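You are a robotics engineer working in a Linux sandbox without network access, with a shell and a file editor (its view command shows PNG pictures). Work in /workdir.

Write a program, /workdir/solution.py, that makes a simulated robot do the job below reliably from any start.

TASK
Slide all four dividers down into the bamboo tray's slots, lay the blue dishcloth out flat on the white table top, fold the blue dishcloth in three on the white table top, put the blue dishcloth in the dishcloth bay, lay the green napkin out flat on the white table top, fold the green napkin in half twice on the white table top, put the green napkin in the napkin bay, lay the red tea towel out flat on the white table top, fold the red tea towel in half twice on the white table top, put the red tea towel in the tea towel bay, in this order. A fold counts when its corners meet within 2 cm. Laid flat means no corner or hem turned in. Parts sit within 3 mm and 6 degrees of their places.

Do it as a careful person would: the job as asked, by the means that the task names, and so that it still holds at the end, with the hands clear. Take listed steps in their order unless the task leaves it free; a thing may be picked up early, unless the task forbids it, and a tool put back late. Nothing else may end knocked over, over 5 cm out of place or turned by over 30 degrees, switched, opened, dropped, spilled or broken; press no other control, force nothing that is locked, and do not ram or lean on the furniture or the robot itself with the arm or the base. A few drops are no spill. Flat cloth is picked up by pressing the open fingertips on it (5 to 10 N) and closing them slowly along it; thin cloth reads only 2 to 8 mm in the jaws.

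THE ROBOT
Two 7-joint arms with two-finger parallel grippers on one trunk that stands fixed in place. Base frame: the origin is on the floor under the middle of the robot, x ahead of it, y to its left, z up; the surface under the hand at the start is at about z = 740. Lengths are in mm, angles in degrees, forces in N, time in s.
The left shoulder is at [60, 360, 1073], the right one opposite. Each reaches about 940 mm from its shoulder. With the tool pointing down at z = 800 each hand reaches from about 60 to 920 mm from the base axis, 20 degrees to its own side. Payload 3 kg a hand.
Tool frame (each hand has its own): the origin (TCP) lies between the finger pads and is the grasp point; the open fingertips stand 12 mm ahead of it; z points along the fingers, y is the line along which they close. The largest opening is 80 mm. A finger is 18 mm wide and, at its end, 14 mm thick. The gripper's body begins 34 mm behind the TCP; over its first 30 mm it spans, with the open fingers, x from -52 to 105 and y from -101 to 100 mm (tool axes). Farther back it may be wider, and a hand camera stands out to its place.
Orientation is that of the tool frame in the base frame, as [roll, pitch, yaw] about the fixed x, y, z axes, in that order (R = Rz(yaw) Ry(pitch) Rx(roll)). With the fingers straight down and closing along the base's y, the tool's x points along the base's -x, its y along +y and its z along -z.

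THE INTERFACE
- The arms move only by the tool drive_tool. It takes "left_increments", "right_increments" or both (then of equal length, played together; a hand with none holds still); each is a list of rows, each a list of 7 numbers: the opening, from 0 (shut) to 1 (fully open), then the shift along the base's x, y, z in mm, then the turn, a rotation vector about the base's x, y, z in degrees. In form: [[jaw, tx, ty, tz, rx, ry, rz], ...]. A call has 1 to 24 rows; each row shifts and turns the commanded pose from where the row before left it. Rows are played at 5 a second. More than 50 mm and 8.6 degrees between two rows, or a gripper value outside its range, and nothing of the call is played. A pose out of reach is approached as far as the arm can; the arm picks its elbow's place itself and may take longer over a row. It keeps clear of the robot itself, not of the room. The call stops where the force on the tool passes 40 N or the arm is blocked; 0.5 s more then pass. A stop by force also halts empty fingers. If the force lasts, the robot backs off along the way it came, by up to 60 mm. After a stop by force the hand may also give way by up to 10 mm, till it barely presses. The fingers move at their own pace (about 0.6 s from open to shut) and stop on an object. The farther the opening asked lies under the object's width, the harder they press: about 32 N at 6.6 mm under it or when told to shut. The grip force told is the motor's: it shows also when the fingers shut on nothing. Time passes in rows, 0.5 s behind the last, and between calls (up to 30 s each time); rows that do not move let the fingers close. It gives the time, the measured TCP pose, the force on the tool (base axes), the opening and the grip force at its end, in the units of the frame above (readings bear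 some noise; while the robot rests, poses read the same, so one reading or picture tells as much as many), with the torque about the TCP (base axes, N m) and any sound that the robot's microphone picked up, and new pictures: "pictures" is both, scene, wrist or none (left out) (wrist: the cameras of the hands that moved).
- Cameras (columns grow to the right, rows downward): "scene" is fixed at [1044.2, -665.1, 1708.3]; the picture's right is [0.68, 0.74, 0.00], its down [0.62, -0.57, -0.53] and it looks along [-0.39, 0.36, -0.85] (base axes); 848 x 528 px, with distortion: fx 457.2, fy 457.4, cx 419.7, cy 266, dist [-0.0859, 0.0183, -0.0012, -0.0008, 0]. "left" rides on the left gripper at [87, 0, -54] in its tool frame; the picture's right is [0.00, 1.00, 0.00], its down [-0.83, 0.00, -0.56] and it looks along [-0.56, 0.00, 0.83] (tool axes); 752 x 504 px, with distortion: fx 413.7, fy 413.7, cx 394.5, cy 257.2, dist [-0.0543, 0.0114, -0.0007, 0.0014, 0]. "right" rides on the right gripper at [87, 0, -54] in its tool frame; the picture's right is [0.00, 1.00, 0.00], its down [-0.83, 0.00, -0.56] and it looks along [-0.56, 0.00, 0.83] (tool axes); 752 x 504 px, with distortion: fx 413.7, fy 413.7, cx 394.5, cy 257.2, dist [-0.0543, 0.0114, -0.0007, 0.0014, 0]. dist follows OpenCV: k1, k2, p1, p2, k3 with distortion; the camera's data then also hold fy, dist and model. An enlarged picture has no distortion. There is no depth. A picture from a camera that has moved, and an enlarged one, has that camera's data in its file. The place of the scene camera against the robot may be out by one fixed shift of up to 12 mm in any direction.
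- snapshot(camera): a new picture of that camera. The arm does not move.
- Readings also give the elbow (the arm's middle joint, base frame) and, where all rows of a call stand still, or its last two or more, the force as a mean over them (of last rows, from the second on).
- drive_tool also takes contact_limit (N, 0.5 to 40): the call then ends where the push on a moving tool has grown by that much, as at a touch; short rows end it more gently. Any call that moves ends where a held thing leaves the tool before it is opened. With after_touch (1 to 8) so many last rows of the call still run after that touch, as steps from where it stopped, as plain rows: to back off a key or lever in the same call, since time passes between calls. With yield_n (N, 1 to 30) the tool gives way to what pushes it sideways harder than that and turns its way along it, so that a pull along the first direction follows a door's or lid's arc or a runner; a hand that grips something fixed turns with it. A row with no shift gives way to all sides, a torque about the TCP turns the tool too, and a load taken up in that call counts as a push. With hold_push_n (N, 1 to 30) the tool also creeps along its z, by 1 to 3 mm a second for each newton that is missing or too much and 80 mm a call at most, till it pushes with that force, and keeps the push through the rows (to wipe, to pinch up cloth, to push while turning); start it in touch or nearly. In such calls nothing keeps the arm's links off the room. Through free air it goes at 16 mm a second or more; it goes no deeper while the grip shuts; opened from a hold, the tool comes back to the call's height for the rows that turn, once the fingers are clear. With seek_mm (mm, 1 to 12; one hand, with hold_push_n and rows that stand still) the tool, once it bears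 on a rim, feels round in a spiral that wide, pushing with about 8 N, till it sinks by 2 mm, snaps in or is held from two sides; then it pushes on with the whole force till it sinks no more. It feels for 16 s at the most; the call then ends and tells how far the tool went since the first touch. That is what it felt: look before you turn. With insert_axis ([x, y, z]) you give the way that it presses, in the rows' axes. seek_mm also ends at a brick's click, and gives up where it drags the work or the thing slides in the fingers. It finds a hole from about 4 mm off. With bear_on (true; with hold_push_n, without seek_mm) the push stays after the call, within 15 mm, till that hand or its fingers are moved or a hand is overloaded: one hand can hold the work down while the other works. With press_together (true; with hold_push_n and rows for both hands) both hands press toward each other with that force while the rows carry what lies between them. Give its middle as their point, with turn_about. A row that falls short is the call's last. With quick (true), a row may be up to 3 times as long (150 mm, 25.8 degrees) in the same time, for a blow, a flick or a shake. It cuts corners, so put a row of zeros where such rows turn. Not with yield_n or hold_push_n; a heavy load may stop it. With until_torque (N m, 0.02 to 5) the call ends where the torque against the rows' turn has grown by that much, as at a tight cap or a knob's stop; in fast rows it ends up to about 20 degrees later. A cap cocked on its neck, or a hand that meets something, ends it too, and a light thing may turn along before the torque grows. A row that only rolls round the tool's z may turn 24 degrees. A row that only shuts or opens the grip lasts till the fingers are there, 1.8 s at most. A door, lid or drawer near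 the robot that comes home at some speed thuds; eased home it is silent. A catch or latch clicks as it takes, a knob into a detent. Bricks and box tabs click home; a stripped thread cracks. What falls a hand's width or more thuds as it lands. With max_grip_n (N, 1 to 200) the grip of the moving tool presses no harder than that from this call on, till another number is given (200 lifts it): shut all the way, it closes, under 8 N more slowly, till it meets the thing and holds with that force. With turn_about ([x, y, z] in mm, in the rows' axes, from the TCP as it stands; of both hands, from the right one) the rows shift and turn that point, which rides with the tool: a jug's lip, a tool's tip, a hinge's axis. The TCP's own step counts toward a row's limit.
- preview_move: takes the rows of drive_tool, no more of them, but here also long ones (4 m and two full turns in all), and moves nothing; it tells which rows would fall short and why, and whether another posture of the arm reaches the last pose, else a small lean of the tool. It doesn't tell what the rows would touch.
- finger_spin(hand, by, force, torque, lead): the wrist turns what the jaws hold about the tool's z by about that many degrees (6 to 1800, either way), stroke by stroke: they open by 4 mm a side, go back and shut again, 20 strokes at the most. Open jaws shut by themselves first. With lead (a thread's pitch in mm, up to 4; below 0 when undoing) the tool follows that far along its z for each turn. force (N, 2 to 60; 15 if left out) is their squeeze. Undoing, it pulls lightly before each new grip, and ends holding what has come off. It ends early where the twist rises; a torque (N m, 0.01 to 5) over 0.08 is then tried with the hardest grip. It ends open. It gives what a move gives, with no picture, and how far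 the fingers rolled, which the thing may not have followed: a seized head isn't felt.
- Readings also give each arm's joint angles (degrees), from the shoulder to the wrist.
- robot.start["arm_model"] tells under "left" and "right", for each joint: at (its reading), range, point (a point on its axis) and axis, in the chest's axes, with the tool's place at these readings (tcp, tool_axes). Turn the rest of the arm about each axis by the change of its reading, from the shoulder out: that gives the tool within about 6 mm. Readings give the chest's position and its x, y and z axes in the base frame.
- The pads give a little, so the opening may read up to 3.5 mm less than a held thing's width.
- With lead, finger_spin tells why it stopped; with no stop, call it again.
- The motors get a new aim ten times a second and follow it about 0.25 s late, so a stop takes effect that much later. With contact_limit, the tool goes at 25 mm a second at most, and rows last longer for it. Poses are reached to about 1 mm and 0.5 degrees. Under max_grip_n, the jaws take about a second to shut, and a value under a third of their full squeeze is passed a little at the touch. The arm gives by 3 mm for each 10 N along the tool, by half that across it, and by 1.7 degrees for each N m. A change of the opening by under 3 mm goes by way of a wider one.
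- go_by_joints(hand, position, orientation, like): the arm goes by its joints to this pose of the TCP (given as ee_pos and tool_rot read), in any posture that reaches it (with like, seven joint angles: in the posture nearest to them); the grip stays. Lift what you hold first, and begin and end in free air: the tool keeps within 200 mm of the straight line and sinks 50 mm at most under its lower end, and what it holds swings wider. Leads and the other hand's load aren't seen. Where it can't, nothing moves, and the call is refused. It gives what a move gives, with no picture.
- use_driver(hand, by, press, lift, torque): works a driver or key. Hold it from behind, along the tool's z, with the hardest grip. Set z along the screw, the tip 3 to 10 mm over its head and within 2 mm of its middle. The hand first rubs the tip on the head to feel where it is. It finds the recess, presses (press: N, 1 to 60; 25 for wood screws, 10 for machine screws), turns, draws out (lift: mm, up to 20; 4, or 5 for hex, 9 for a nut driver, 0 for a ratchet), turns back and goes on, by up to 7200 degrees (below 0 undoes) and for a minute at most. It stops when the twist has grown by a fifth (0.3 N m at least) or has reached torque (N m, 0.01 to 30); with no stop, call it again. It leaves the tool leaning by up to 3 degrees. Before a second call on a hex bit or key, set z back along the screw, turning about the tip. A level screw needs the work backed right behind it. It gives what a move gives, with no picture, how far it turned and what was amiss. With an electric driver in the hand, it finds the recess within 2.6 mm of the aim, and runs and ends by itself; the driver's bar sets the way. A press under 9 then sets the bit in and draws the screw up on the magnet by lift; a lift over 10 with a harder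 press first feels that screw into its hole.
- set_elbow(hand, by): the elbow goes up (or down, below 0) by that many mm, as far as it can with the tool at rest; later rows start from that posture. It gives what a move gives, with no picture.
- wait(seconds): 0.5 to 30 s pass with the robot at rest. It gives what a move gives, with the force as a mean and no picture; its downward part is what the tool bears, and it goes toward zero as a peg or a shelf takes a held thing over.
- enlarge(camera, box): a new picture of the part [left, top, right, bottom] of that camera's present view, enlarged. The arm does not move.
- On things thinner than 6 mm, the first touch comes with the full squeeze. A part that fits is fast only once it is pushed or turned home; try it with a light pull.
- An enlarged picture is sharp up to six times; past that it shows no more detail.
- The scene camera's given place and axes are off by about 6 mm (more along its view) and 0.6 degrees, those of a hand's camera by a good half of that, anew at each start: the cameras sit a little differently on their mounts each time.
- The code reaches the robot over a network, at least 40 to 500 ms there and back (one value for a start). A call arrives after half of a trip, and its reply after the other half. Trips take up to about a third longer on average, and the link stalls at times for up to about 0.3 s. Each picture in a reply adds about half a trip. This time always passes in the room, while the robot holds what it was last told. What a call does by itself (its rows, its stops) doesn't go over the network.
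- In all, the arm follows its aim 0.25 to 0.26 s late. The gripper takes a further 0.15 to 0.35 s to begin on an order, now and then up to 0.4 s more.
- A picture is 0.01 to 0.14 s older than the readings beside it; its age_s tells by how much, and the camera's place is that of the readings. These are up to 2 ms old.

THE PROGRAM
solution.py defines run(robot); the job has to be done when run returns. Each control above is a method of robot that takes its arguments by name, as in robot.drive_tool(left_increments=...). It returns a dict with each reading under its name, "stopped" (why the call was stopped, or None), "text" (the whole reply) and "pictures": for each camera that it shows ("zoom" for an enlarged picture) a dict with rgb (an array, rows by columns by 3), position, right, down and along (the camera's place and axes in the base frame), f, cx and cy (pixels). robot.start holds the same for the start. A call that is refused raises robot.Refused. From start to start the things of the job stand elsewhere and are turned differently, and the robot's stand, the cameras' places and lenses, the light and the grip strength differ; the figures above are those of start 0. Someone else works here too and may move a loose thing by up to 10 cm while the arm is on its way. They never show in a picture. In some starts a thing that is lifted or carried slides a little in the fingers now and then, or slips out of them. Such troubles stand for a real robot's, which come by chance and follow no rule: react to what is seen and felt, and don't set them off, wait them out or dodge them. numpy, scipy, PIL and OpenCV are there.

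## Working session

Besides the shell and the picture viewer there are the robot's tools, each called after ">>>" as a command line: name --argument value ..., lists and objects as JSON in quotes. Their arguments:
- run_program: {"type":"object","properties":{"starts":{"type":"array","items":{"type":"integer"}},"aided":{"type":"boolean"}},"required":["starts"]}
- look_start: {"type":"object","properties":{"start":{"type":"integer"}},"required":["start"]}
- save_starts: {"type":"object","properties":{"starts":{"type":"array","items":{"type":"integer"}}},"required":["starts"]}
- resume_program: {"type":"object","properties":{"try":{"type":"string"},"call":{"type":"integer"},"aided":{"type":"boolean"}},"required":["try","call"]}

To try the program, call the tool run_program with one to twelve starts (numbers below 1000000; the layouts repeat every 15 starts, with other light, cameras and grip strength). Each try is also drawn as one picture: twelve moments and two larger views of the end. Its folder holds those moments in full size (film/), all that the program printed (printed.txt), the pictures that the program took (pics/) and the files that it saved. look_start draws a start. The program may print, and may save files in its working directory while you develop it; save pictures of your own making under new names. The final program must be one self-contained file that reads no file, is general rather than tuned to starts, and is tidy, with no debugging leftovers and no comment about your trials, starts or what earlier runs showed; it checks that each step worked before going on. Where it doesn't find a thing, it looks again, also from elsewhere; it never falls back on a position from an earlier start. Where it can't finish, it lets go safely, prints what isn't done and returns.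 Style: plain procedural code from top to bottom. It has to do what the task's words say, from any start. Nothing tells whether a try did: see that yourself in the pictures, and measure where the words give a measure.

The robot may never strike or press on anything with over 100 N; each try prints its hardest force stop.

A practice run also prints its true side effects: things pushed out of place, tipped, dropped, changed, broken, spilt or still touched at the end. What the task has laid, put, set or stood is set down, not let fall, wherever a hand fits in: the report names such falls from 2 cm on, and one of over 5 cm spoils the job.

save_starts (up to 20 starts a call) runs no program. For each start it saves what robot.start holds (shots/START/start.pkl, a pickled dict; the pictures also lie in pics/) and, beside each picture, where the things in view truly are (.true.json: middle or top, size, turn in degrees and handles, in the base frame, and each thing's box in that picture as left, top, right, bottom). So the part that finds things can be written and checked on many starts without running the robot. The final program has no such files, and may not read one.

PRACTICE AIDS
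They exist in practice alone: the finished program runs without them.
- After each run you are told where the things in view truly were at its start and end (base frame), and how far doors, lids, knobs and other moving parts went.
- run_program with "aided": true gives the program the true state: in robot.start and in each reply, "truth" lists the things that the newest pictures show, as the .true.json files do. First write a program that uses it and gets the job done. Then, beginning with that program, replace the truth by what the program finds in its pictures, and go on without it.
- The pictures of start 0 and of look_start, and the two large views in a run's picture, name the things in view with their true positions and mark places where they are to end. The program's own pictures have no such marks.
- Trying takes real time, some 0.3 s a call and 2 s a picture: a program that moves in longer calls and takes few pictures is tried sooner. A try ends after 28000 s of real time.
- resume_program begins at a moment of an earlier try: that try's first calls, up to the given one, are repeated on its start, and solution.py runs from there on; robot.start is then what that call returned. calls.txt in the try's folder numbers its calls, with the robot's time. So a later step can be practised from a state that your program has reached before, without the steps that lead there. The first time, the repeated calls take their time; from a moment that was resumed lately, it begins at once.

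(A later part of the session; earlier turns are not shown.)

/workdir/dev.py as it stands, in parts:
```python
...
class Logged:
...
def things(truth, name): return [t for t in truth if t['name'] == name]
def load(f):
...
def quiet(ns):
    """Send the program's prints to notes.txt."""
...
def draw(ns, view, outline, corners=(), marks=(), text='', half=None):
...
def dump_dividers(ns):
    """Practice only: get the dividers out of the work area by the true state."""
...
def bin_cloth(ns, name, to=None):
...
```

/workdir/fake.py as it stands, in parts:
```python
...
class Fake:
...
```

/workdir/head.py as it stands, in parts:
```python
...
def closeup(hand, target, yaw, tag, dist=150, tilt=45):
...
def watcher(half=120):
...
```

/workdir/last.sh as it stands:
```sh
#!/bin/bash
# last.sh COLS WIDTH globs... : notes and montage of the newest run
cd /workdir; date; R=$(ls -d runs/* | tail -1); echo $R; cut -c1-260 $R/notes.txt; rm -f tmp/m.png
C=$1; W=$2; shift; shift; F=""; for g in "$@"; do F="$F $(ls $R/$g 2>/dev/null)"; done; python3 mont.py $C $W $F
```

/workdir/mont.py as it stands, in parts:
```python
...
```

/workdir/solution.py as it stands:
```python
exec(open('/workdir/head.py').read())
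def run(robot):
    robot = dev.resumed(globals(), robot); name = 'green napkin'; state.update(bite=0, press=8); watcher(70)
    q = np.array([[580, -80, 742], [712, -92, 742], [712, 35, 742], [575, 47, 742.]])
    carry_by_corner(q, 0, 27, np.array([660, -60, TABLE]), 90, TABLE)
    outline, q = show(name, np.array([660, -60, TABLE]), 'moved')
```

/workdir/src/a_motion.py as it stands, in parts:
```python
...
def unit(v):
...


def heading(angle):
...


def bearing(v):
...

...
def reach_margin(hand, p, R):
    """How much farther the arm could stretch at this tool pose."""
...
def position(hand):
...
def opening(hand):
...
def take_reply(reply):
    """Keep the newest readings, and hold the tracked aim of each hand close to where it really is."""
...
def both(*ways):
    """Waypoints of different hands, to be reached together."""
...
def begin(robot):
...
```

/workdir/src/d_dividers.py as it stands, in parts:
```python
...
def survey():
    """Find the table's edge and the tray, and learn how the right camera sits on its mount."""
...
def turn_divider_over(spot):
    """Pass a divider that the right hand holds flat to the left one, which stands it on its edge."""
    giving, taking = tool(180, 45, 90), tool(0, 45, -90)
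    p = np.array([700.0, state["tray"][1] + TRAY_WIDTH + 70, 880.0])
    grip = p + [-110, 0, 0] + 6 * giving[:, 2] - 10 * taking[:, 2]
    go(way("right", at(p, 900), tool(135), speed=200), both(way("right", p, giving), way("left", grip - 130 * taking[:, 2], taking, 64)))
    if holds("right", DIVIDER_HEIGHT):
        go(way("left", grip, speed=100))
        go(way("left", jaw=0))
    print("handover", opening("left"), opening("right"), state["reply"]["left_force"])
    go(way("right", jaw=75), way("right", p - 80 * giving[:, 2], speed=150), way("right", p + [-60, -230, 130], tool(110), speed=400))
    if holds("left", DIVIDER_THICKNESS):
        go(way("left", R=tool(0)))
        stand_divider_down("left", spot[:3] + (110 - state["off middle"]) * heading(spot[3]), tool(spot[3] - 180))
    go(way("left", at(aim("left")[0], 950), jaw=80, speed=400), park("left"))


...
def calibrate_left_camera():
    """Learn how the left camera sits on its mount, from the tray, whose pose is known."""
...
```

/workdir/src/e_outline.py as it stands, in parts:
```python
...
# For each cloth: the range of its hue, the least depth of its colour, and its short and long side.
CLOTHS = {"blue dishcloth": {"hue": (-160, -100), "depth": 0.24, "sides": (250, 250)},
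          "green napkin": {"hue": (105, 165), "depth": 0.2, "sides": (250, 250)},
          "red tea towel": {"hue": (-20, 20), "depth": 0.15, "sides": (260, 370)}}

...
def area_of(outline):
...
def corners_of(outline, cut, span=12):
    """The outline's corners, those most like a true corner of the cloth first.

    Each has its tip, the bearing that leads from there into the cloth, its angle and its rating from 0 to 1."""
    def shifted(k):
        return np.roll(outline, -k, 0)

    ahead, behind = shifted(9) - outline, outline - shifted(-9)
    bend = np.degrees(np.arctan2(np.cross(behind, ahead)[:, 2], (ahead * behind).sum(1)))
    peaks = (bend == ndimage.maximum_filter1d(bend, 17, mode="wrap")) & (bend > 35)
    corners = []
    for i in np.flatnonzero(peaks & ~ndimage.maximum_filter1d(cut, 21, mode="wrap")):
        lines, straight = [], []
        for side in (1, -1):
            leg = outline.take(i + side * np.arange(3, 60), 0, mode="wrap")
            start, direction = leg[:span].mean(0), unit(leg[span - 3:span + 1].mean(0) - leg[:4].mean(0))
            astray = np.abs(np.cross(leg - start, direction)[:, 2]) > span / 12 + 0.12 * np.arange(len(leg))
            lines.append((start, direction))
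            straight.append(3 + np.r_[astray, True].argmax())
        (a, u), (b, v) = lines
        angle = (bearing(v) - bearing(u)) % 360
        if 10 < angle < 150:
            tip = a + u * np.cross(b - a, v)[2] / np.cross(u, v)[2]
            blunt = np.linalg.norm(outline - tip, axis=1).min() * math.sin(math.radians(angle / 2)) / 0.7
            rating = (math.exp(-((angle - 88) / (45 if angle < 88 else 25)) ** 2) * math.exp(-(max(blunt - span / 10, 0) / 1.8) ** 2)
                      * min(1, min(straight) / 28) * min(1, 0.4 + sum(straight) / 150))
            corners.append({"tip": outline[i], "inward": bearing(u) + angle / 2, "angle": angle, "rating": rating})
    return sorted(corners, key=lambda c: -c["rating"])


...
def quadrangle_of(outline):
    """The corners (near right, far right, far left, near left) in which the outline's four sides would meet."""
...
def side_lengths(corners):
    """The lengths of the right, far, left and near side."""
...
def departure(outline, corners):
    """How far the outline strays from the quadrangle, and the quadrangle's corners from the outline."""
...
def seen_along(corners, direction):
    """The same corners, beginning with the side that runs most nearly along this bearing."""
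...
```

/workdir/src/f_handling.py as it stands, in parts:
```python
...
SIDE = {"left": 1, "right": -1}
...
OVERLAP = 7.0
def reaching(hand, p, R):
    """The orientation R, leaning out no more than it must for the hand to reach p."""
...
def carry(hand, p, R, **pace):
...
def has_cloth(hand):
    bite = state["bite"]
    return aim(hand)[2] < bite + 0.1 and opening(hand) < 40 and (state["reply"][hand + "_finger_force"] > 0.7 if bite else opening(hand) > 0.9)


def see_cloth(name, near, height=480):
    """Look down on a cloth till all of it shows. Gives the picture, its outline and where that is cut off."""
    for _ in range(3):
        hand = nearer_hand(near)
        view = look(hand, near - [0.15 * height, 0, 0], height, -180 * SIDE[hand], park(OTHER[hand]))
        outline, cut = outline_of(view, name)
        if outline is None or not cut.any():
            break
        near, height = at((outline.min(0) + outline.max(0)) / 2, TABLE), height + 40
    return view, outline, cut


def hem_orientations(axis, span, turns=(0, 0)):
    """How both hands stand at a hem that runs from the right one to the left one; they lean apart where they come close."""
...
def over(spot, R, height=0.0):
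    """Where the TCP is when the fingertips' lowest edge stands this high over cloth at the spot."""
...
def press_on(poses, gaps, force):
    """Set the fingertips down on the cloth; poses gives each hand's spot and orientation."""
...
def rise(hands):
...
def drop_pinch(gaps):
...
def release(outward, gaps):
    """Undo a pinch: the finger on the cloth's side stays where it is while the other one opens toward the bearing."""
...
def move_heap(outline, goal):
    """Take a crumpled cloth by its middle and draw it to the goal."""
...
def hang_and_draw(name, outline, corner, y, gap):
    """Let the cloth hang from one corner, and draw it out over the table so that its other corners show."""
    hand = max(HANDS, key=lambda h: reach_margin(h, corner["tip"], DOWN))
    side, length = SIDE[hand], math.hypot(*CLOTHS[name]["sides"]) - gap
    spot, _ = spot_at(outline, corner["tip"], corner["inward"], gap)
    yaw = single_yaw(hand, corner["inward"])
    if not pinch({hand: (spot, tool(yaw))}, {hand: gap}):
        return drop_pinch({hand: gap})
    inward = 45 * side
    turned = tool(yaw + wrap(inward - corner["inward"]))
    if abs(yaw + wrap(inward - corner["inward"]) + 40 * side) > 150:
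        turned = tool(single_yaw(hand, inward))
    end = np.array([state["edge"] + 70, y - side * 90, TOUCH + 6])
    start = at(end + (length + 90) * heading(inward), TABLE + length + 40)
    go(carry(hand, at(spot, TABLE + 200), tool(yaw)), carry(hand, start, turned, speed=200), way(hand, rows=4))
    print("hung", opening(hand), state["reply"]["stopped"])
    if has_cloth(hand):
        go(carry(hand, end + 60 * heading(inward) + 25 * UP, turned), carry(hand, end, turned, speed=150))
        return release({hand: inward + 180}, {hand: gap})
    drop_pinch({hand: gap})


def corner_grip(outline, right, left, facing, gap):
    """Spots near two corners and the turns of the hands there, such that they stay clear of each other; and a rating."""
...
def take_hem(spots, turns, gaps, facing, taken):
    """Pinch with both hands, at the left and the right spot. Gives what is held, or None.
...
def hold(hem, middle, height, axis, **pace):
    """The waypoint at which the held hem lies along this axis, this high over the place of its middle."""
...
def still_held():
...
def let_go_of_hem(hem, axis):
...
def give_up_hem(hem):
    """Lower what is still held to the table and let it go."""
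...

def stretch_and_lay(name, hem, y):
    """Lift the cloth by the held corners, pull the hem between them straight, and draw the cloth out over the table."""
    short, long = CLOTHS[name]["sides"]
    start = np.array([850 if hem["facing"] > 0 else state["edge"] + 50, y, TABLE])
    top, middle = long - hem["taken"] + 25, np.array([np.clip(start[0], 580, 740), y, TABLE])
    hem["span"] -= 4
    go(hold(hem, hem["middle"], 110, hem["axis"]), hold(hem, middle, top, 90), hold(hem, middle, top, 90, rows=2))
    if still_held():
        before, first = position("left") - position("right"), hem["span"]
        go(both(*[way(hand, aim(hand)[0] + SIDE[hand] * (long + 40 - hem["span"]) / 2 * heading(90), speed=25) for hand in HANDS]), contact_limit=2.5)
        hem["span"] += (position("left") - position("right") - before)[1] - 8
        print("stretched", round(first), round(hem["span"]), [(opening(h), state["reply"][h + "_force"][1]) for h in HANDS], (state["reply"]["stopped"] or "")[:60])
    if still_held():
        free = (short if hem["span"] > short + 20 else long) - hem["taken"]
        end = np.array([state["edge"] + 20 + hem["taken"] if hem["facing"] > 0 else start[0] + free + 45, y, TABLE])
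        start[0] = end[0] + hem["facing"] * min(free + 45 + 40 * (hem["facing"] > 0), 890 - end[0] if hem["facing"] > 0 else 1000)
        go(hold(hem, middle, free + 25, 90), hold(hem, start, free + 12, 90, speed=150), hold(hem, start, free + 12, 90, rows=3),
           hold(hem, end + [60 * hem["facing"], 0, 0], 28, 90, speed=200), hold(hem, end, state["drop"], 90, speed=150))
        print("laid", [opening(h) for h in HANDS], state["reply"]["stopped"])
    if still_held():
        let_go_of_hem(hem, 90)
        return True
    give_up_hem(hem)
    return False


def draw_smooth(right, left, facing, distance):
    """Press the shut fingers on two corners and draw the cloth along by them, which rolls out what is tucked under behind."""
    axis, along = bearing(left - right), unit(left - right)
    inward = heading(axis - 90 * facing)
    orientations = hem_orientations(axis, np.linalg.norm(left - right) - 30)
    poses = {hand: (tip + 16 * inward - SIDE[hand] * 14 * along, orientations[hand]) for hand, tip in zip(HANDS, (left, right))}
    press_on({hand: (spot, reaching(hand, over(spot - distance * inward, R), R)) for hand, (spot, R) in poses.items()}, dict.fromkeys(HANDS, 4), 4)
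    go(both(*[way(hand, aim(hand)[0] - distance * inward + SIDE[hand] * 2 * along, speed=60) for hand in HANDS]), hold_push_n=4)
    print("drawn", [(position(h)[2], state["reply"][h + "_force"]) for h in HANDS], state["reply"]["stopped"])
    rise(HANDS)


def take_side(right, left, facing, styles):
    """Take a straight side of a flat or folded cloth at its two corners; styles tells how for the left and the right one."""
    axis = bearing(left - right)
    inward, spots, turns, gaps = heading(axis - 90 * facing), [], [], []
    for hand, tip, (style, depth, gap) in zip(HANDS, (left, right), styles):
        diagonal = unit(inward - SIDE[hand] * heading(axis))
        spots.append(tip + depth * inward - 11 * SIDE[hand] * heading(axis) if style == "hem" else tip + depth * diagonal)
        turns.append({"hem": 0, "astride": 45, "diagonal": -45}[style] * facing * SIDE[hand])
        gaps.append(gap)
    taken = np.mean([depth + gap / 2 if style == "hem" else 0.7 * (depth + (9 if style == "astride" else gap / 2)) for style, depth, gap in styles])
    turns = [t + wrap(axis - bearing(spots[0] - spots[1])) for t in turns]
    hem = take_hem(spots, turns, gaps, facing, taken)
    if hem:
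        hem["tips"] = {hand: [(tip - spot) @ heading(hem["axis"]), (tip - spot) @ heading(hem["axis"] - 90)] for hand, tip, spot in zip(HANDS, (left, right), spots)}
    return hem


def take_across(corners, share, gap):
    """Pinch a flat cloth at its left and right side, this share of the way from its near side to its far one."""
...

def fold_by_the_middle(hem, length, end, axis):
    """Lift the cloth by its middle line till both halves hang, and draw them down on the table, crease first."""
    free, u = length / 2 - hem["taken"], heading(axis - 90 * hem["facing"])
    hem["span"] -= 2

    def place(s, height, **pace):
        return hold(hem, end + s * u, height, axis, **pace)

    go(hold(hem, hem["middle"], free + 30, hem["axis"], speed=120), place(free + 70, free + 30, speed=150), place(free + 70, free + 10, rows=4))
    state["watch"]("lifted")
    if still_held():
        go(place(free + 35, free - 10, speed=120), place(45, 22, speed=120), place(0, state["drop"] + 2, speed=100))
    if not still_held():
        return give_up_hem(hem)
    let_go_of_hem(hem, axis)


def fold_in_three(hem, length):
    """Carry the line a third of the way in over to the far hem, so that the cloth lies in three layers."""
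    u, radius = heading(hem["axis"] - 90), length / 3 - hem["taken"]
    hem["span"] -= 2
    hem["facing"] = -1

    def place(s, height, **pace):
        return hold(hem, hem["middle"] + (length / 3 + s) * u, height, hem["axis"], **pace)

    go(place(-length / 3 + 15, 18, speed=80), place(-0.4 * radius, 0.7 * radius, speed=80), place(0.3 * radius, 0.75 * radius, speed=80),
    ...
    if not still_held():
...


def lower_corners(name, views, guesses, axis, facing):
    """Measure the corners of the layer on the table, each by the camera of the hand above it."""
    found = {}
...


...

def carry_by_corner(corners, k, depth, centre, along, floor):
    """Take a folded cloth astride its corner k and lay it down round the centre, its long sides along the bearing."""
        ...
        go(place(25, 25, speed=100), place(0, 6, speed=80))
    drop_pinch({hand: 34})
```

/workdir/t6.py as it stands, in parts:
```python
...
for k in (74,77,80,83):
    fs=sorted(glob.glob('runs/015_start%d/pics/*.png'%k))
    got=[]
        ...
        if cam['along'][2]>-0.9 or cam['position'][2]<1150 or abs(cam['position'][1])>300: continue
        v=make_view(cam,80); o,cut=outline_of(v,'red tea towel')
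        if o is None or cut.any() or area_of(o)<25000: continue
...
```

>>> resume_program --try "runs/024_start82" --call 84

```text
start 82: the program ran to its end; ended at 257 s after 13 calls; force stops 0; side effects: none; picture: runs/026_start82/film.png
truly, at the start (base frame, mm): tray divider middle [542.0, -163.0, 760.0], turned -100.0 degrees; tray divider middle [637.0, -81.0, 760.0], turned -93.0 degrees; tray divider middle [835.0, -141.0, 760.0], turned -89.0 degrees; tray divider middle [715.0, -115.0, 760.0], turned -91.0 degrees; blue dishcloth middle [554.0, 134.0, 755.0]; white table top top [820.0, -150.0, 740.0], turned -90.0 degrees; dishcloth bay top [575.0, -505.0, 745.0], turned -90.0 degrees; green napkin middle [803.0, 166.0, 759.0]; napkin bay top [725.0, -505.0, 745.0], turned -90.0 degrees; red tea towel middle [648.0, 387.0, 761.0]; tea towel bay top [902.0, -505.0, 745.0], turned -90.0 degrees; bamboo drawer tray middle [752.0, -505.0, 763.0], turned -90.0 degrees
truly, at the end (base frame, mm): tray divider middle [565.0, -718.0, 772.0], turned 178.0 degrees; tray divider middle [573.0, -695.0, 771.0], turned 178.0 degrees; tray divider middle [575.0, -674.0, 761.0], turned 179.0 degrees; blue dishcloth middle [795.0, -543.0, 770.0]; white table top top [820.0, -150.0, 740.0], turned -90.0 degrees; dishcloth bay top [576.0, -505.0, 745.0], turned -90.0 degrees; green napkin middle [649.0, -66.0, 752.0]; napkin bay top [726.0, -505.0, 745.0], turned -90.0 degrees; red tea towel middle [648.0, 387.0, 761.0]; tea towel bay top [902.0, -505.0, 745.0], turned -90.0 degrees
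```

```bash
cd /workdir; ./last.sh 3 560 'z*.png' 'r?.png'; cut -c1-330 $(ls -d runs/* | tail -1)/calls.log
```

```text
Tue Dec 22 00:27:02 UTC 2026
runs/026_start82
[5] pinch [80] 0 [753.   8.] [753.8   8.2   6.8   5.7] 7.9
[7] watch hung 1 [(3.6, 29.8)]
[9] watch half 2 [(3.6, 30.1)]
[13] moved 256.8 area 15380 [117.85 144.13 127.14 109.08] [15.76  9.82]
1 real 3 sim None snapshot rows 0 {'camera': 'scene'}
2 real 6 sim 230.9 drive_tool rows 11 {'quick': True} | l [420.9, 465.9, 1049.3] [-179.9, -0.1, -180.0] f [-0.2, -0.8, -0.2] w 49.9 j [-141, 46, 130, 149, -36, 69, 13] | r [601.9, -62.0, 833.5] [179.7, -0.3, -136.9] f [0.4, -0.4, 1.0] w 80.0 j [37, 32, -9, 112, 8, 38, -19] || stops so far: 3, the hardest at 40 N
3 real 10 sim 232.5 drive_tool rows 4 {} | r [597.4, -61.7, 761.1] [-179.7, -0.1, -136.6] f [-0.2, -0.4, 0.0] w 80.0 j [37, 40, -8, 110, 10, 30, -21] || stops so far: 3, the hardest at 40 N
4 real 17 sim 234.3 drive_tool rows 5 {'hold_push_n': 8} | r [598.5, -61.6, 753.0] [-179.2, 0.3, -136.6] f [-0.58, 0.0, 4.42] w 79.9 j [38, 42, -8, 110, 10, 28, -20] || stops so far: 3, the hardest at 40 N
5 real 55 sim 242.2 drive_tool rows 3 {'hold_push_n': 8} | r [598.9, -61.4, 753.8] [-179.6, 0.5, -136.5] f [0.05, -0.94, 8.13] w 6.8 j [37, 41, -8, 110, 10, 28, -21] || stops so far: 3, the hardest at 40 N
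6 real 78 sim 246.0 drive_tool rows 15 {} | r [700.0, -18.1, 969.1] [179.4, -0.1, -131.1] f [0.06, 0.25, -0.34] w 3.6 j [34, 38, -7, 79, 6, 64, -24] || stops so far: 3, the hardest at 40 N
7 real 81 sim None enlarge rows 0 {'camera': 'scene', 'box': [316, 225, 456, 312]}
8 real 95 sim 248.8 drive_tool rows 8 {} | r [660.3, -61.7, 831.9] [179.9, 0.1, -131.1] f [-0.3, -0.1, -0.2] w 3.6 j [34, 39, -8, 99, 8, 42, -27] || stops so far: 3, the hardest at 40 N
9 real 98 sim None enlarge rows 0 {'camera': 'scene', 'box': [328, 232, 468, 319]}
10 real 111 sim 251.1 drive_tool rows 6 {} | r [617.2, -102.5, 760.4] [-179.9, 0.0, -131.5] f [0.4, 0.0, 1.4] w 3.6 j [32, 40, -7, 111, 9, 30, -29] || stops so far: 3, the hardest at 40 N
11 real 118 sim 252.7 drive_tool rows 1 {} | r [617.4, -102.2, 759.4] [-179.9, 0.0, -131.5] f [-0.07, 0.45, 0.77] w 33.5 j [32, 40, -7, 111, 9, 30, -29] || stops so far: 3, the hardest at 40 N
12 real 122 sim 253.8 drive_tool rows 2 {} | r [615.7, -100.4, 830.2] [-179.9, 0.0, -131.5] f [0.0, 0.0, -0.3] w 33.5 j [33, 31, -8, 113, 7, 36, -28] || stops so far: 3, the hardest at 40 N
13 real 129 sim 256.8 drive_tool rows 11 {'pictures': 'wrist', 'quick': True} | l [419.9, 471.1, 1051.2] [179.7, 0.1, -180.0] f [1.0, 0.7, 0.2] w 49.9 j [-142, 46, 130, 148, -37, 70, 13] | r [564.0, -60.9, 1024.2] [-180.0, -34.5, 0.6] f [0.3, 0.5, -0.2] w 79.6 j [34, 1, -4, 133, -48, 22, -108] || stops so far: 3, the hardest at 
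```

View /workdir/tmp/m.png

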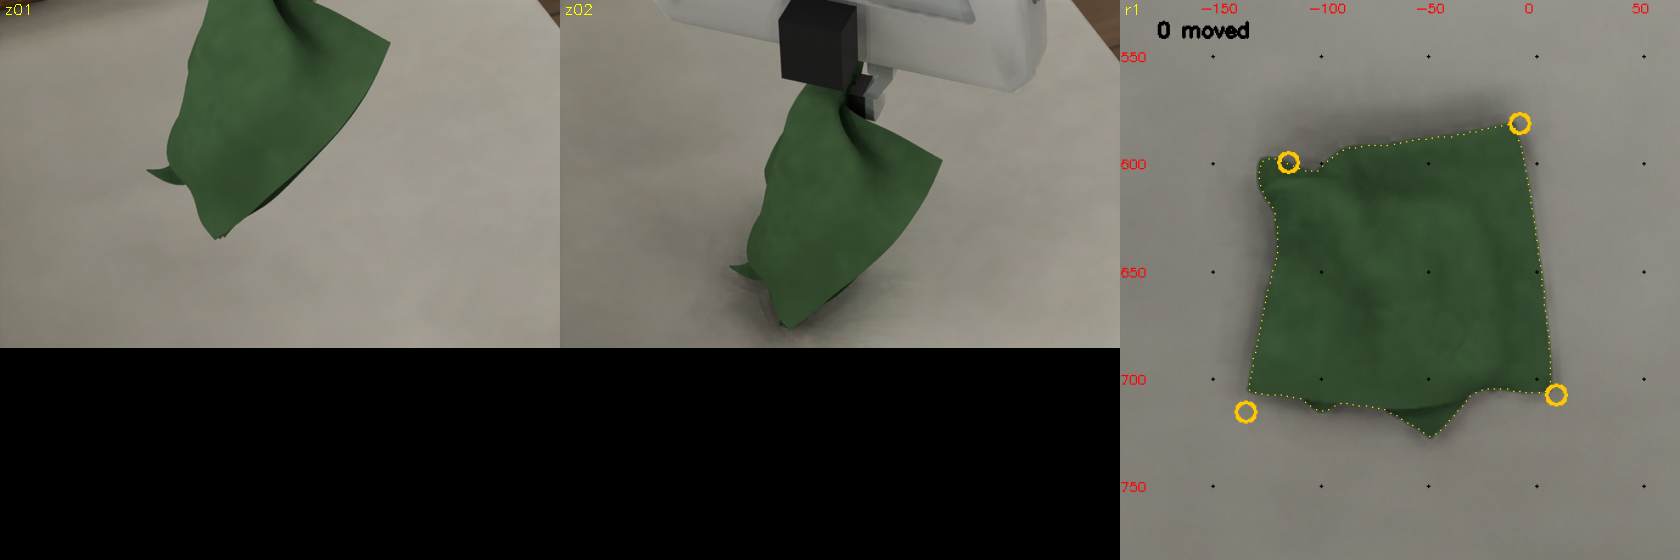

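```bash
cd /workdir; python3 - <<'EOF'
s=open('src/e_outline.py').read()
s=s.replace('"depth": 0.24, "sides": (250, 250)}','"depth": 0.24, "sides": (250, 250), "leg": 12}').replace('"depth": 0.2, "sides": (250, 250)}','"depth": 0.2, "sides": (250, 250), "leg": 12}').replace('"sides": (260, 370)}','"sides": (260, 370), "leg": 24}')
s=s.replace('corners.append({"tip": outline[i], ','corners.append({"tip": outline[i], "index": i, ')
open('src/e_outline.py','w').write(s)
s=open('src/f_handling.py').read()
s=s.replace('''(state["reply"][hand + "_finger_force"] > 0.7 if bite else opening(hand) > 0.9)''','''(bite > 0 or opening(hand) > 0.9)''')
a=s.index('def stretch_and_lay'); b=s.index('def take_side')
s=s[:a]+'''def stretch_and_lay(name, hem, y):
    """Lift the cloth by the held corners, pull the hem between them straight, and draw the cloth out over the table.

    A near hem is let go at the table's edge, where it falls open."""
    short, long = CLOTHS[name]["sides"]
    facing = hem["facing"]
    top, middle = long - hem["taken"] + 25, np.array([740 if facing > 0 else 580, y, TABLE])
    hem["span"] -= 4
    go(hold(hem, hem["middle"], 110, hem["axis"]), hold(hem, middle, top, 90), hold(hem, middle, top, 90, rows=2))
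    taut = False
    if still_held():
        before, first = position("left") - position("right"), hem["span"]
        taut = go(both(*[way(hand, aim(hand)[0] + SIDE[hand] * (long + 40 - hem["span"]) / 2 * heading(90), speed=25) for hand in HANDS]),
                  contact_limit=1.6 if state["bite"] else 2.5)["stopped"]
        hem["span"] += (position("left") - position("right") - before)[1] - 8
        print("stretched", round(first), round(hem["span"]), [(opening(h), state["reply"][h + "_finger_force"], state["reply"][h + "_force"][1]) for h in HANDS], (taut or "")[:60])
    if not still_held():
        return give_up_hem(hem)
    free = (short if hem["span"] > short + 20 else long) - hem["taken"]
    end = np.array([state["edge"] + (10 if facing > 0 else min(95 + free, 390)), y, TABLE])
    start = np.array([min(end[0] + free + 85, 880) if facing > 0 else state["edge"] + 50, y, TABLE])
    go(hold(hem, middle, free + 25, 90), hold(hem, start, free + 12, 90, speed=150), hold(hem, start, free + 12, 90, rows=3),
       hold(hem, end + [50 * facing, 0, 0], 35, 90, speed=200), hold(hem, end - [4 * facing, 0, 0], 28, 90, speed=150), hold(hem, end, 4, 90, speed=80))
    print("laid", [opening(h) for h in HANDS], state["reply"]["stopped"])
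    if not still_held():
        return give_up_hem(hem)
    let_go_of_hem(hem, 90)
    return True


def draw_smooth(right, left, facing, distance):
    """Press the shut fingers on two corners and draw the cloth along by them, which rolls out what lies behind."""
    axis, along = bearing(left - right), unit(left - right)
    inward = heading(axis - 90 * facing)
    orientations = hem_orientations(axis, np.linalg.norm(left - right) - 30)
    poses = {hand: (tip + 20 * inward - SIDE[hand] * 14 * along, orientations[hand]) for hand, tip in zip(HANDS, (left, right))}
    press_on({hand: (spot, reaching(hand, over(spot - max(-facing, 0) * distance * inward, R), R)) for hand, (spot, R) in poses.items()}, dict.fromkeys(HANDS, 4), 4)
    go(both(*[way(hand, aim(hand)[0] - distance * inward + SIDE[hand] * 2 * along, speed=60) for hand in HANDS]), hold_push_n=4)
    print("drawn", [(position(h)[2], state["reply"][h + "_force"]) for h in HANDS], state["reply"]["stopped"])
    rise(HANDS)


'''+s[b:]
a=s.index('def fold_by_the_middle'); b=s.index('def fold_in_three')
s=s[:a]+'''def fold_by_the_middle(hem, length, end, axis):
    """Lift the cloth by its middle line till both halves hang, and draw them down on the table, crease first."""
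    free, u = length / 2 - hem["taken"], heading(axis - 90 * hem["facing"])
    hem["span"] -= 2

    def place(s, height, **pace):
        return hold(hem, end + s * u, height, axis, **pace)

    go(hold(hem, hem["middle"], free + 25, hem["axis"], speed=120), place(free + 45, free + 25, speed=150), place(free + 45, free + 15, rows=4))
    state["watch"]("lifted")
    if still_held():
        go(place(free + 20, free - 10, speed=120), place(40, 25, speed=120), place(0, 7, speed=100))
    if not still_held():
        return give_up_hem(hem)
    let_go_of_hem(hem, axis)
    return True


'''+s[b:]
a=s.index('def lower_corners'); b=s.index('def carry_by_corner')
s=s[:a]+s[b:]
s=s.rstrip('\n')+'\n'
if 'drop_pinch({hand: 34})' not in s: s+='    drop_pinch({hand: 34})\n'
open('src/f_handling.py','w').write(s)
EOF
tail -8 src/f_handling.py
cat > src/g_flatten.py <<'EOF'


# ---------------------------------------------------------------- laying a cloth out flat

def is_flat(name, outline, corners):
    short, long = CLOTHS[name]["sides"]
    misfit = min(np.abs(side_lengths(corners) - [a, b, a, b]).max() for a, b in ((short, long), (long, short)))
    return misfit < 12 and max(departure(outline, corners)) < 8 and corners[:, 0].min() > state["edge"]


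def within_reach(hand, corner):
    return reach_margin(hand, corner["tip"] + 20 * heading(corner["inward"]) + 20 * UP, DOWN) > 0


def rate_pair(name, outline, right, left):
    """How much two corners promise as a pair, on which side of them the cloth lies, and whether a whole hem joins them."""
    short, long = CLOTHS[name]["sides"]
    chord = left["tip"] - right["tip"]
    distance, axis = np.linalg.norm(chord), bearing(chord)
    behind = np.mean([heading(c["inward"]) @ heading(axis - 90) for c in (right, left)])
    facing = 1 if behind > 0 else -1
    first, last = (left, right) if facing > 0 else (right, left)
    between = np.roll(outline, -first["index"], 0)[:(last["index"] - first["index"]) % len(outline) + 1]
    straight = np.abs(np.cross(between - right["tip"], unit(chord))[:, 2]).max() < 12
    whole = straight and min(abs(distance - short), abs(distance - long)) < 14
    fit = ((140 < distance < long + 25) * (10 < axis < 170) * (1.3 if whole else 0.3 + min(distance / long, 1) ** 3) * (2.5 if whole else 1)
           * min(abs(behind) * 1.5 + 0.1, 1) * (1.2 - abs(axis - 90) / 300))
    return right["worth"] * left["worth"] * fit * within_reach("right", right) * within_reach("left", left), facing, whole


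def lay_out_flat(name, near, y):
    """Take the cloth by corner after corner and draw it out, till it lies flat. Gives its corners, or None."""
    short, long = CLOTHS[name]["sides"]
    tried, let_go, area, action = [], [], 0, None
    for n in range(16):
        view, outline, cut = see_cloth(name, near)
        if outline is None:
            return None
        frame, share = quadrangle_of(outline), area_of(outline) / short / long
        corners = [c for c in corners_of(outline, cut, CLOTHS[name]["leg"]) if c["tip"][0] > state["edge"] + 5][:7]
        tried = tried[-4:] if abs(area_of(outline) - area) < 2500 else []
        area = area_of(outline)
        for c in corners:
            c["tries"] = sum(np.linalg.norm(c["tip"] - tip) < 15 for tip in tried)
            pinched = any(np.linalg.norm((c["tip"] - p)[:2]) < 70 for p in let_go)
            c["worth"] = (c["rating"] + 0.05) * 0.6 ** c["tries"] * (0.3 if pinched else 1)
        pairs = [(*rate_pair(name, outline, a, b), a, b) for a in corners for b in corners if a is not b]
        score, facing, whole, right, left = max(pairs, key=lambda pair: pair[0], default=(0,) * 5)
        single = max((c for c in corners if any(within_reach(h, c) for h in HANDS)), key=lambda c: c["worth"], default=None)
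        chosen = [right, left] if score > (0.03 if n else 0.12) else [single] if single else []
        gap = min(42 + 10 * max([c["tries"] for c in chosen], default=0), 68)
        if is_flat(name, outline, frame):
            action = "flat"
        elif len(chosen) == 2 and action == "lay" and share > 0.78:
            action = "draw"
        elif action in ("lay", "draw") and share > 0.95:
            action = "wait"
        elif len(chosen) == 2:
            spots, turns, cost = corner_grip(outline, right["tip"], left["tip"], facing, gap)
            astride = whole and share > 0.56 and gap == 42 and min(right["rating"], left["rating"]) > 0.35
            action = "lay" if astride or cost < 200 else "hang"
        else:
            action = "hang" if single else "move"
        state["note"](view, outline, corners, chosen, n, action + "*" * (action == "lay" and bool(astride)), share, frame)
        if action == "flat":
            return frame
        if state["reply"]["time"] > state["cap"]:
            return None
        near = np.array([650, y, TABLE])
        if action == "wait":
            take_reply(state["robot"].wait(seconds=12))
        elif action == "draw":
            room = min(right["tip"][0], left["tip"][0]) - state["edge"] - 8
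            distance = min(60, room) if facing > 0 else np.clip(state["edge"] + 25 + short - frame[1:3, 0].min() + (long - short) * (np.linalg.norm(left["tip"] - right["tip"]) < 300), 40, 85)
            draw_smooth(right["tip"], left["tip"], facing, distance)
            let_go = [p - [facing * distance, 0, 0] for p in let_go]
        elif action == "lay":
            tried += [c["tip"] for c in chosen]
            hem = (take_side(right["tip"], left["tip"], facing, [("astride", 16, 60)] * 2) if astride
                   else take_hem(spots, turns, (gap, gap), facing, gap + OVERLAP))
            if hem and stretch_and_lay(name, hem, y):
                let_go, tried = [position(hand) for hand in HANDS], []
            else:
                action = None
        elif action == "hang":
            tried.append(single["tip"])
            let_go = [p] if (p := hang_and_draw(name, outline, single, y, gap)) is not None else let_go
        else:
            move_heap(outline, np.array([640, y, TABLE]))
    return None
EOF
python3 - <<'EOF'
s=open('/workdir/src/f_handling.py').read()
s=s.replace('''        return release({hand: inward + 180}, {hand: gap})
''','''        release({hand: inward + 180}, {hand: gap})
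        return end
''').replace('''go(carry(hand, end + 60 * heading(inward) + 25 * UP, turned), carry(hand, end, turned, speed=150))''','''go(carry(hand, end + 50 * heading(inward) + 30 * UP, turned), carry(hand, end - 4 * heading(inward) + 24 * UP, turned, speed=150), carry(hand, end, turned, speed=80))''')
open('/workdir/src/f_handling.py','w').write(s)
EOF
cat > exp5.py <<'EOF'
exec(open('/workdir/head.py').read())
PLAN = [('green napkin', 0), ('green napkin', 2.05), ('red tea towel', 0), ('red tea towel', 2.2), ('green napkin', 2.05), ('blue dishcloth', 0),
        ('green napkin', 0), ('green napkin', 2.05), ('red tea towel', 0), ('red tea towel', 2.2), ('red tea towel', 2.2), ('blue dishcloth', 0)]
def note(view, outline, corners, chosen, n, action, share, frame):
    print('round', n, state['reply']['time'], action, 'share', round(share, 3), side_lengths(frame), np.array(departure(outline, frame)))
    state['n'] += 1
    cv2.imwrite('r%02d.png' % state['n'], dev.draw(globals(), view, outline, corners, [q['tip'] for q in chosen] * (action != 'flat'), '%d r%d %s %.2f' % (state['k'], n, action, share)))
def show(name, near, tag, height=380):
    view, outline, cut = see_cloth(name, near, height)
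    q = quadrangle_of(outline); state['n'] += 1
    print(tag, state['reply']['time'], 'area', round(area_of(outline)), side_lengths(q), np.array(departure(outline, q)))
    cv2.imwrite('f%02d.png' % state['n'], dev.draw(globals(), view, outline, [], q, '%d %s' % (state['k'], tag)))
    return outline, q
def run(robot):
    robot = dev.Logged(robot); begin(robot)
    k = state['k'] = int(os.getcwd().split('start')[-1])
    name, bite = PLAN[k % 12]
    state.update(drop=5, n=0, bite=bite, press=6 if bite else 7, note=note, watch=lambda tag: None)
    survey(); dev.dump_dividers(globals()); calibrate_left_camera()
    c = state['tray'][1] + 355
    if name[0] != 'g': dev.bin_cloth(globals(), 'green napkin', np.array([900, c + 620, 0]) if name[0] == 'b' else np.array([1000, c + 330, 0]))
    if name[0] != 'b': dev.bin_cloth(globals(), 'blue dishcloth')
    near = at(dev.things(robot.start['truth'], name)[0]['centre'], TABLE)
    print(name, 'bite', bite, state['reply']['time']); state['cap'] = state['reply']['time'] + 210
    q = lay_out_flat(name, near, 0)
    if q is None: return
    state.update(bite=0, press=8); watcher(110)
    L = side_lengths(q); length = (L[0] + L[2]) / 2
    if name[0] == 'b':
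        for gap in (42, 52):
            hem = take_across(q, 1 / 3, gap)
            if hem: break
            q = show(name, q.mean(0), 'retry')[1]
        if not hem: return
        fold_in_three(hem, 250)
        outline, q = show(name, q.mean(0), 'fold3', 320); q = seen_along(q, 0); corner = 0
    else:
        for gap in (42, 52):
            hem = take_across(q, 1 / 2, gap)
            if hem: break
            q = show(name, q.mean(0), 'retry')[1]
        if not hem: return
        x = state['edge'] + 55 + 0.355 * hem['span']
        fold_by_the_middle(hem, length, np.array([x, -90, TABLE]), 135)
        outline, q = show(name, np.array([x + 40, -50, TABLE]), 'fold1')
        state['press'] = 9
        for gap in (50 + 20 * (k // 6 % 2), 60):
            q = seen_along(q, -45); L = side_lengths(q)
            hem = take_across(q, 1 / 2, gap)
            if hem: break
            q = show(name, q.mean(0), 'retry')[1]
        if not hem: return
        fold_by_the_middle(hem, (L[0] + L[2]) / 2, np.array([570, -70, TABLE]), 90)
        outline, q = show(name, np.array([620, -70, TABLE]), 'fold2', 260); q = seen_along(q, 0); corner = 2
        closeup('right', q[2] - [20, 20, 0], -130 + 360, 'f%02da' % state['n'], 200) if 0 else None
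    state['press'] = 7
    carry_by_corner(q, corner, 25, np.array([660, -80, TABLE]), 90, TABLE)
    show(name, np.array([660, -80, TABLE]), 'moved', 300)
    robot.wait(seconds=8)
    show(name, np.array([660, -80, TABLE]), 'later', 300)
EOF
cp exp5.py solution.py; cat fake2.py
```

```text
       carry(hand, over(spot + 0.5 * (corners[k - 2] - spot), tool(yaw), free + 70), tool(yaw), speed=120),
       place(0.8 * free, free + 70, speed=200), place(0.8 * free, free + 70, rows=2))
    state["watch"]("hung")
    if has_cloth(hand):
        go(place(0.8 * free, free - 5, speed=120), place(0.4 * free, free / 2, speed=100))
        state["watch"]("half")
        go(place(25, 25, speed=100), place(0, 6, speed=80))
    drop_pinch({hand: 34})
import sys, os, fake, numpy as np, json, pickle
src = open('/workdir/solution.py').read().replace('dev.quiet(globals())', 'np.set_printoptions(precision=1, suppress=True, linewidth=200)')
for a in sys.argv[3:]: src = src.replace(*a.split('=>'))
ns = {}; exec(src, ns)
k = int(sys.argv[1].split('start')[-1])
f = fake.Fake(os.path.abspath(sys.argv[1]), k, lambda s, h: 3.0)
f.start['truth'] = json.load(open(f'/workdir/shots/{k % 15}/pics/000_scene.true.json'))['things']
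d = f.drive_tool
def drive(**kw):
    r = d(**kw); r['pictures']['scene'] = f.start['pictures']['scene']; return r
f.drive_tool = drive; f.enlarge = lambda **kw: {}; f.preview_move = lambda **kw: {'text': ''}
os.makedirs(f'/workdir/tmp/start{sys.argv[2]}', exist_ok=True); os.chdir(f'/workdir/tmp/start{sys.argv[2]}'); ns['run'](f)
```

```bash
cd /workdir; cat fake.py; grep -n "tray\b\|def " src/d_dividers.py | sed -n 1,60p | grep def
```

```text
"""A stand-in robot that replays a run's pictures by nearest camera place: catches crashes before a real run."""
import glob, json, pickle, sys, numpy as np, dev
from scipy.spatial.transform import Rotation
class Fake:
    class Refused(Exception): pass
    def __init__(s, folder, start, width=lambda s, h: 12):
        s.start = pickle.load(open(f'/workdir/shots/{start % 15}/start.pkl', 'rb')); s.r = dict(s.start); s.width = width
        s.files = {h: sorted(glob.glob(f'{folder}/pics/*_{h}.png')) for h in ('left', 'right')}
        s.meta = {h: [json.load(open(f[:-4] + '.json')) for f in s.files[h]] for h in s.files}
    def drive_tool(s, pictures=None, **kw):
        r = dict(s.r); r['pictures'] = {}; r['stopped'] = None; r['text'] = ''
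        for h in ('left', 'right'):
            rows = kw.get(h + '_increments')
            if not rows: continue
            assert len(rows) <= 24
            p = np.array(r[h + '_ee_pos']); R = Rotation.from_euler('xyz', r[h + '_tool_rot'], degrees=True)
            k = 3 if kw.get('quick') else 1
            for row in rows:
                assert np.linalg.norm(row[1:4]) <= 50 * k + 1e-6 and np.linalg.norm(row[4:]) <= 8.6 * k, row
                p = p + row[1:4]; R = Rotation.from_rotvec(row[4:], degrees=True) * R
            r[h + '_ee_pos'] = p.round(1).tolist(); r[h + '_tool_rot'] = R.as_euler('xyz', degrees=True).round(1).tolist()
            r[h + '_grip_width'] = max(80 * rows[-1][0], s.width(s, h))
            if pictures:
                eye = p + R.apply([87, 0, -54]); right = R.apply([0, 1, 0])
                i = int(np.argmin([np.linalg.norm(eye - m['position']) + 300 * np.linalg.norm(right - m['right']) for m in s.meta[h]]))
                r['pictures'][h] = dev.load(s.files[h][i])
        s.r = r
        return r
if __name__ == '__main__':
    import os
    ns = {}; exec(open('/workdir/solution.py').read().replace('dev.quiet(globals())', 'np.set_printoptions(precision=1, suppress=True, linewidth=200)'), ns)
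    f = Fake(os.path.abspath(sys.argv[1]), int(sys.argv[1].split('start')[-1])); os.chdir('/workdir/tmp'); ns['run'](f)
9:def survey():
44:def locate_tray():
61:def slot_place(n, tray=None):
65:def holds(hand, width):
69:def let_go_of_wood(hand="right", gap=28):
73:def slide_tray(goal):
75:    def ease(n):
90:def finger_room(p, R, gap, others):
98:def free_spot(views, others):
117:def stand_divider_down(hand, spot, R):
127:def fetch_divider(pose):
146:def pick_divider(pose):
175:def insert_divider(n):
186:    def rolled(edge, roll, **pace):
213:def turn_divider_over(spot):
230:def rescue_divider(views, standing):
278:def put_in_dividers():
322:def calibrate_left_camera():
```

```bash
cd /workdir; cat > fake3.py <<'EOF'
import sys, os, glob, fake, numpy as np, json, dev, cv2
from scipy.spatial.transform import Rotation
src = open('/workdir/solution.py').read().replace('dev.quiet(globals())', 'np.set_printoptions(precision=1, suppress=True, linewidth=200)')
for a in ("dev.dump_dividers(globals());=>", "survey();=>state.update(edge=460,tray=np.array([752,-505,740,0,0,0.]));state['way round']=1;", "calibrate_left_camera()=>pass", "watcher(110)=>pass"): src = src.replace(*a.split('=>'))
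ns = {}; exec(src, ns)
folder, k, portrait = os.path.abspath(sys.argv[1]), int(sys.argv[2]), len(sys.argv) > 3
f = fake.Fake(folder, 0, lambda s, h: 3.0)
f.start['truth'] = json.load(open('/workdir/shots/0/pics/000_scene.true.json'))['things']
d = f.drive_tool
def drive(**kw):
    for h in ('left', 'right'):
        p = np.array(f.r[h + '_ee_pos']); R = Rotation.from_euler('xyz', f.r[h + '_tool_rot'], degrees=True); worst = (0,)
        for row in kw.get(h + '_increments', []):
            p = p + row[1:4]; R = Rotation.from_rotvec(row[4:], degrees=True) * R
            m = ns['reach_margin'](h, p, R.as_matrix())
            if m < worst[0]: worst = (m, p.round(), round(np.degrees(np.arccos(-R.as_matrix()[2, 2]))))
        if worst[0] < -2: print('   OUT OF REACH', h, worst)
    kw.pop('pictures', None); r = d(**kw); r['left_force'] = r['right_force'] = [0, 0, 7.]; return r
f.drive_tool = drive; f.wait = lambda **kw: f.r
name = ns['PLAN'][k % 12][0]; ns['state'].update(edge=460, tray=np.array([752, -505, 740, 0, 0, 0.]))
views = []
for p in sorted(glob.glob(folder + '/pics/*.png')):
    if 'scene' in p or 'zoom' in p: continue
    cam = dev.load(p)
    if cam['along'][2] > -0.9 or cam['position'][2] < 1150: continue
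    v = ns['make_view'](cam, 80); o, cut = ns['outline_of'](v, name)
    if o is not None and not cut.any(): views.append((v, o, cut))
views = views[-9:]
def rect(c, a, la, lb):
    h = ns['heading']; q = [np.array([*c, 742.]) + sa * la / 2 * h(a) + sb * lb / 2 * h(a + 90) for sa, sb in ((-1, -1), (1, -1), (1, 1), (-1, 1))]
    o = np.vstack([np.linspace(q[i], q[(i + 1) % 4], int(np.linalg.norm(q[i] - q[(i + 1) % 4])), endpoint=False) for i in range(4)])
    return views[-1][0], o, np.zeros(len(o), bool)
a, b = ns['CLOTHS'][name]['sides']; a, b = (b, a) if portrait else (a, b)
views.append(rect((480 + a / 2, 0), 1, a, b))
if name[0] == 'b': views += [rect((700, 0), 0, 85, 250)] * 3
else:
    x = 515 + 0.355 * (b - 22)
    views += [rect((x + a / 4 * .707 - 15, -90 + a / 4 * .707 - 15), 45, a / 2, b)] + [rect((545 + b / 4, -70), 0, b / 2, a / 2)] * 3
it = iter(views); ns['see_cloth'] = lambda *a: next(it); dev.bin_cloth = lambda *a: None
os.makedirs(f'/workdir/tmp/start{k}', exist_ok=True); os.chdir(f'/workdir/tmp/start{k}'); ns['run'](f)
EOF
python3 fake3.py runs/015_start82 84 2>&1 | grep -v "^pinch\|^hung\|^laid\|^drawn\|^stretched" | cut -c1-170; python3 fake3.py runs/015_start74 86 2>&1 | grep -v "^pinch\|^hung\|^laid\|^drawn\|^stretched"| cut -c1-170;  python3 fake3.py runs/015_start80 86 p 2>&1 | grep -v "^pinch\|^hung\|^laid\|^drawn\|^stretched"| cut -c1-170; python3 fake3.py runs/015_start72 89 2>&1 | grep -v "^pinch\|^hung\|^laid\|^drawn\|^stretched"| cut -c1-170
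```

```text
(no output)
```

```bash
cd /workdir; cut -c1-170 tmp/start84/notes.txt 2>/dev/null| head -30; ls notes.txt; sed -i "s#ns = {}; exec(src, ns)#src = src.replace(\"exec(open('/workdir/head.py').read())\", open('/workdir/head.py').read().replace('dev.quiet(globals())', 'np.set_printoptions(precision=1, suppress=True, linewidth=200)'))\nns = {}; exec(src, ns)#" fake3.py; for a in "runs/015_start82 84" "runs/015_start74 86" "runs/015_start80 86 p" "runs/015_start72 89"; do python3 fake3.py $a 2>&1 | grep -v "^pinch\|^hung\|^laid\|^drawn\|^stretched" | cut -c1-170; done; rm -f notes.txt
```

```text
notes.txt
green napkin bite 0 0.0
round 0 0.0 lay share 0.924 [234.5 227.  252.8 257.5] [25.7 37.6]
round 1 0.0 draw share 1.009 [254.1 248.6 254.8 255.8] [24.8 35.5]
round 2 0.0 lay share 0.906 [214.7 247.7 240.9 256.9] [17.2 24.9]
round 3 0.0 draw share 1.014 [250.9 248.2 252.  259.4] [11.6 17.7]
round 4 0.0 lay share 0.909 [229.4 248.8 220.9 256.6] [9.5 9.3]
round 5 0.0 draw share 0.922 [229.3 249.3 225.5 258.2] [13.3  9.6]
round 6 0.0 lay* share 0.797 [204.2 259.3 187.4 250.2] [6.5 9.7]
round 7 0.0 draw share 0.872 [216.6 244.7 217.2 258.6] [9.4 8.4]
round 8 0.0 lay* share 0.9 [221.2 248.7 222.6 258.8] [4.5 5.7]
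round 9 0.0 flat share 1.0 [250. 250. 250. 250.] [0. 0.]
fold1 0.0 area 31250 [125. 250. 125. 250.] [0. 0.]
fold2 0.0 area 15625 [125. 125. 125. 125.] [0. 0.]
moved 0.0 area 15625 [125. 125. 125. 125.] [0. 0.]
later 0.0 area 15625 [125. 125. 125. 125.] [0. 0.]
red tea towel bite 0 0.0
round 0 0.0 hang share 0.189 [100.8 248.6  60.5 229.1] [20.6 16.5]
round 1 0.0 lay share 0.317 [362.  143.3 362.  143.3] [61.4 76.9]
round 2 0.0 lay share 0.589 [210.  368.7 114.  341.3] [22.6 19.5]
round 3 0.0 draw share 0.863 [228.1 365.  221.5 376.9] [5.3 7. ]
round 4 0.0 lay* share 0.883 [225.9 369.3 229.5 377.8] [4.6 5.2]
round 5 0.0 draw share 0.782 [201.1 367.1 197.6 378. ] [20.5  6.8]
round 6 0.0 lay* share 0.807 [211.3 378.2 204.6 371.5] [8.3 8.2]
round 7 0.0 draw share 0.788 [198.1 368.4 204.  380. ] [20.5  8.2]
round 8 0.0 lay* share 0.802 [217.4 378.4 196.8 370.1] [8.6 8.4]
round 9 0.0 flat share 1.0 [260. 370. 260. 370.] [0. 0.]
fold1 0.0 area 48100 [130. 370. 130. 370.] [0. 0.]
fold2 0.0 area 24050 [185. 130. 185. 130.] [0. 0.]
moved 0.0 area 24050 [185. 130. 185. 130.] [0. 0.]
later 0.0 area 24050 [185. 130. 185. 130.] [0. 0.]
red tea towel bite 0 0.0
round 0 0.0 lay share 0.429 [112.  306.9 154.3 350.1] [28.6 18.2]
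round 1 0.0 lay share 0.579 [220.3 448.1 222.1 185.1] [26.8 22.9]
round 2 0.0 lay share 0.601 [251.7 440.   56.  366.7] [26.1 38.7]
round 3 0.0 lay share 0.537 [207.9 450.1  83.2 375.9] [36.3 70.4]
round 4 0.0 lay* share 0.738 [112.4 375.5 268.4 396.2] [19.  13.3]
round 5 0.0 draw share 0.781 [188.8 366.5 217.8 370.1] [10.   6.1]
round 6 0.0 lay share 0.719 [191.5 367.  201.3 337.3] [32.8 18.6]
round 7 0.0 lay share 0.559 [ 75.6 346.8 254.8 328.4] [30.5 26.6]
round 8 0.0 lay share 0.534 [148.6 260.1 215.5 389.8] [24.7 24. ]
round 9 0.0 flat share 1.0 [370. 260. 370. 260.] [0. 0.]
fold1 0.0 area 48100 [185. 260. 185. 260.] [0. 0.]
fold2 0.0 area 24050 [130. 185. 130. 185.] [0. 0.]
moved 0.0 area 24050 [130. 185. 130. 185.] [0. 0.]
later 0.0 area 24050 [130. 185. 130. 185.] [0. 0.]
blue dishcloth bite 0 0.0
round 0 0.0 lay share 0.481 [196.1 219.1 185.1 114.4] [24.3 18.7]
round 1 0.0 lay share 0.473 [199.5 323.7 151.  104.5] [33.5 24.8]
round 2 0.0 draw share 0.87 [237.7 248.6 205.1 242.9] [12.4  4.2]
round 3 0.0 flat share 0.977 [247.1 248.4 248.2 245. ] [2.2 3.5]
fold3 0.0 area 62500 [250. 250. 250. 250.] [0. 0.]
moved 0.0 area 21250 [ 85. 250.  85. 250.] [0. 0.]
later 0.0 area 21250 [ 85. 250.  85. 250.] [0. 0.]
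```

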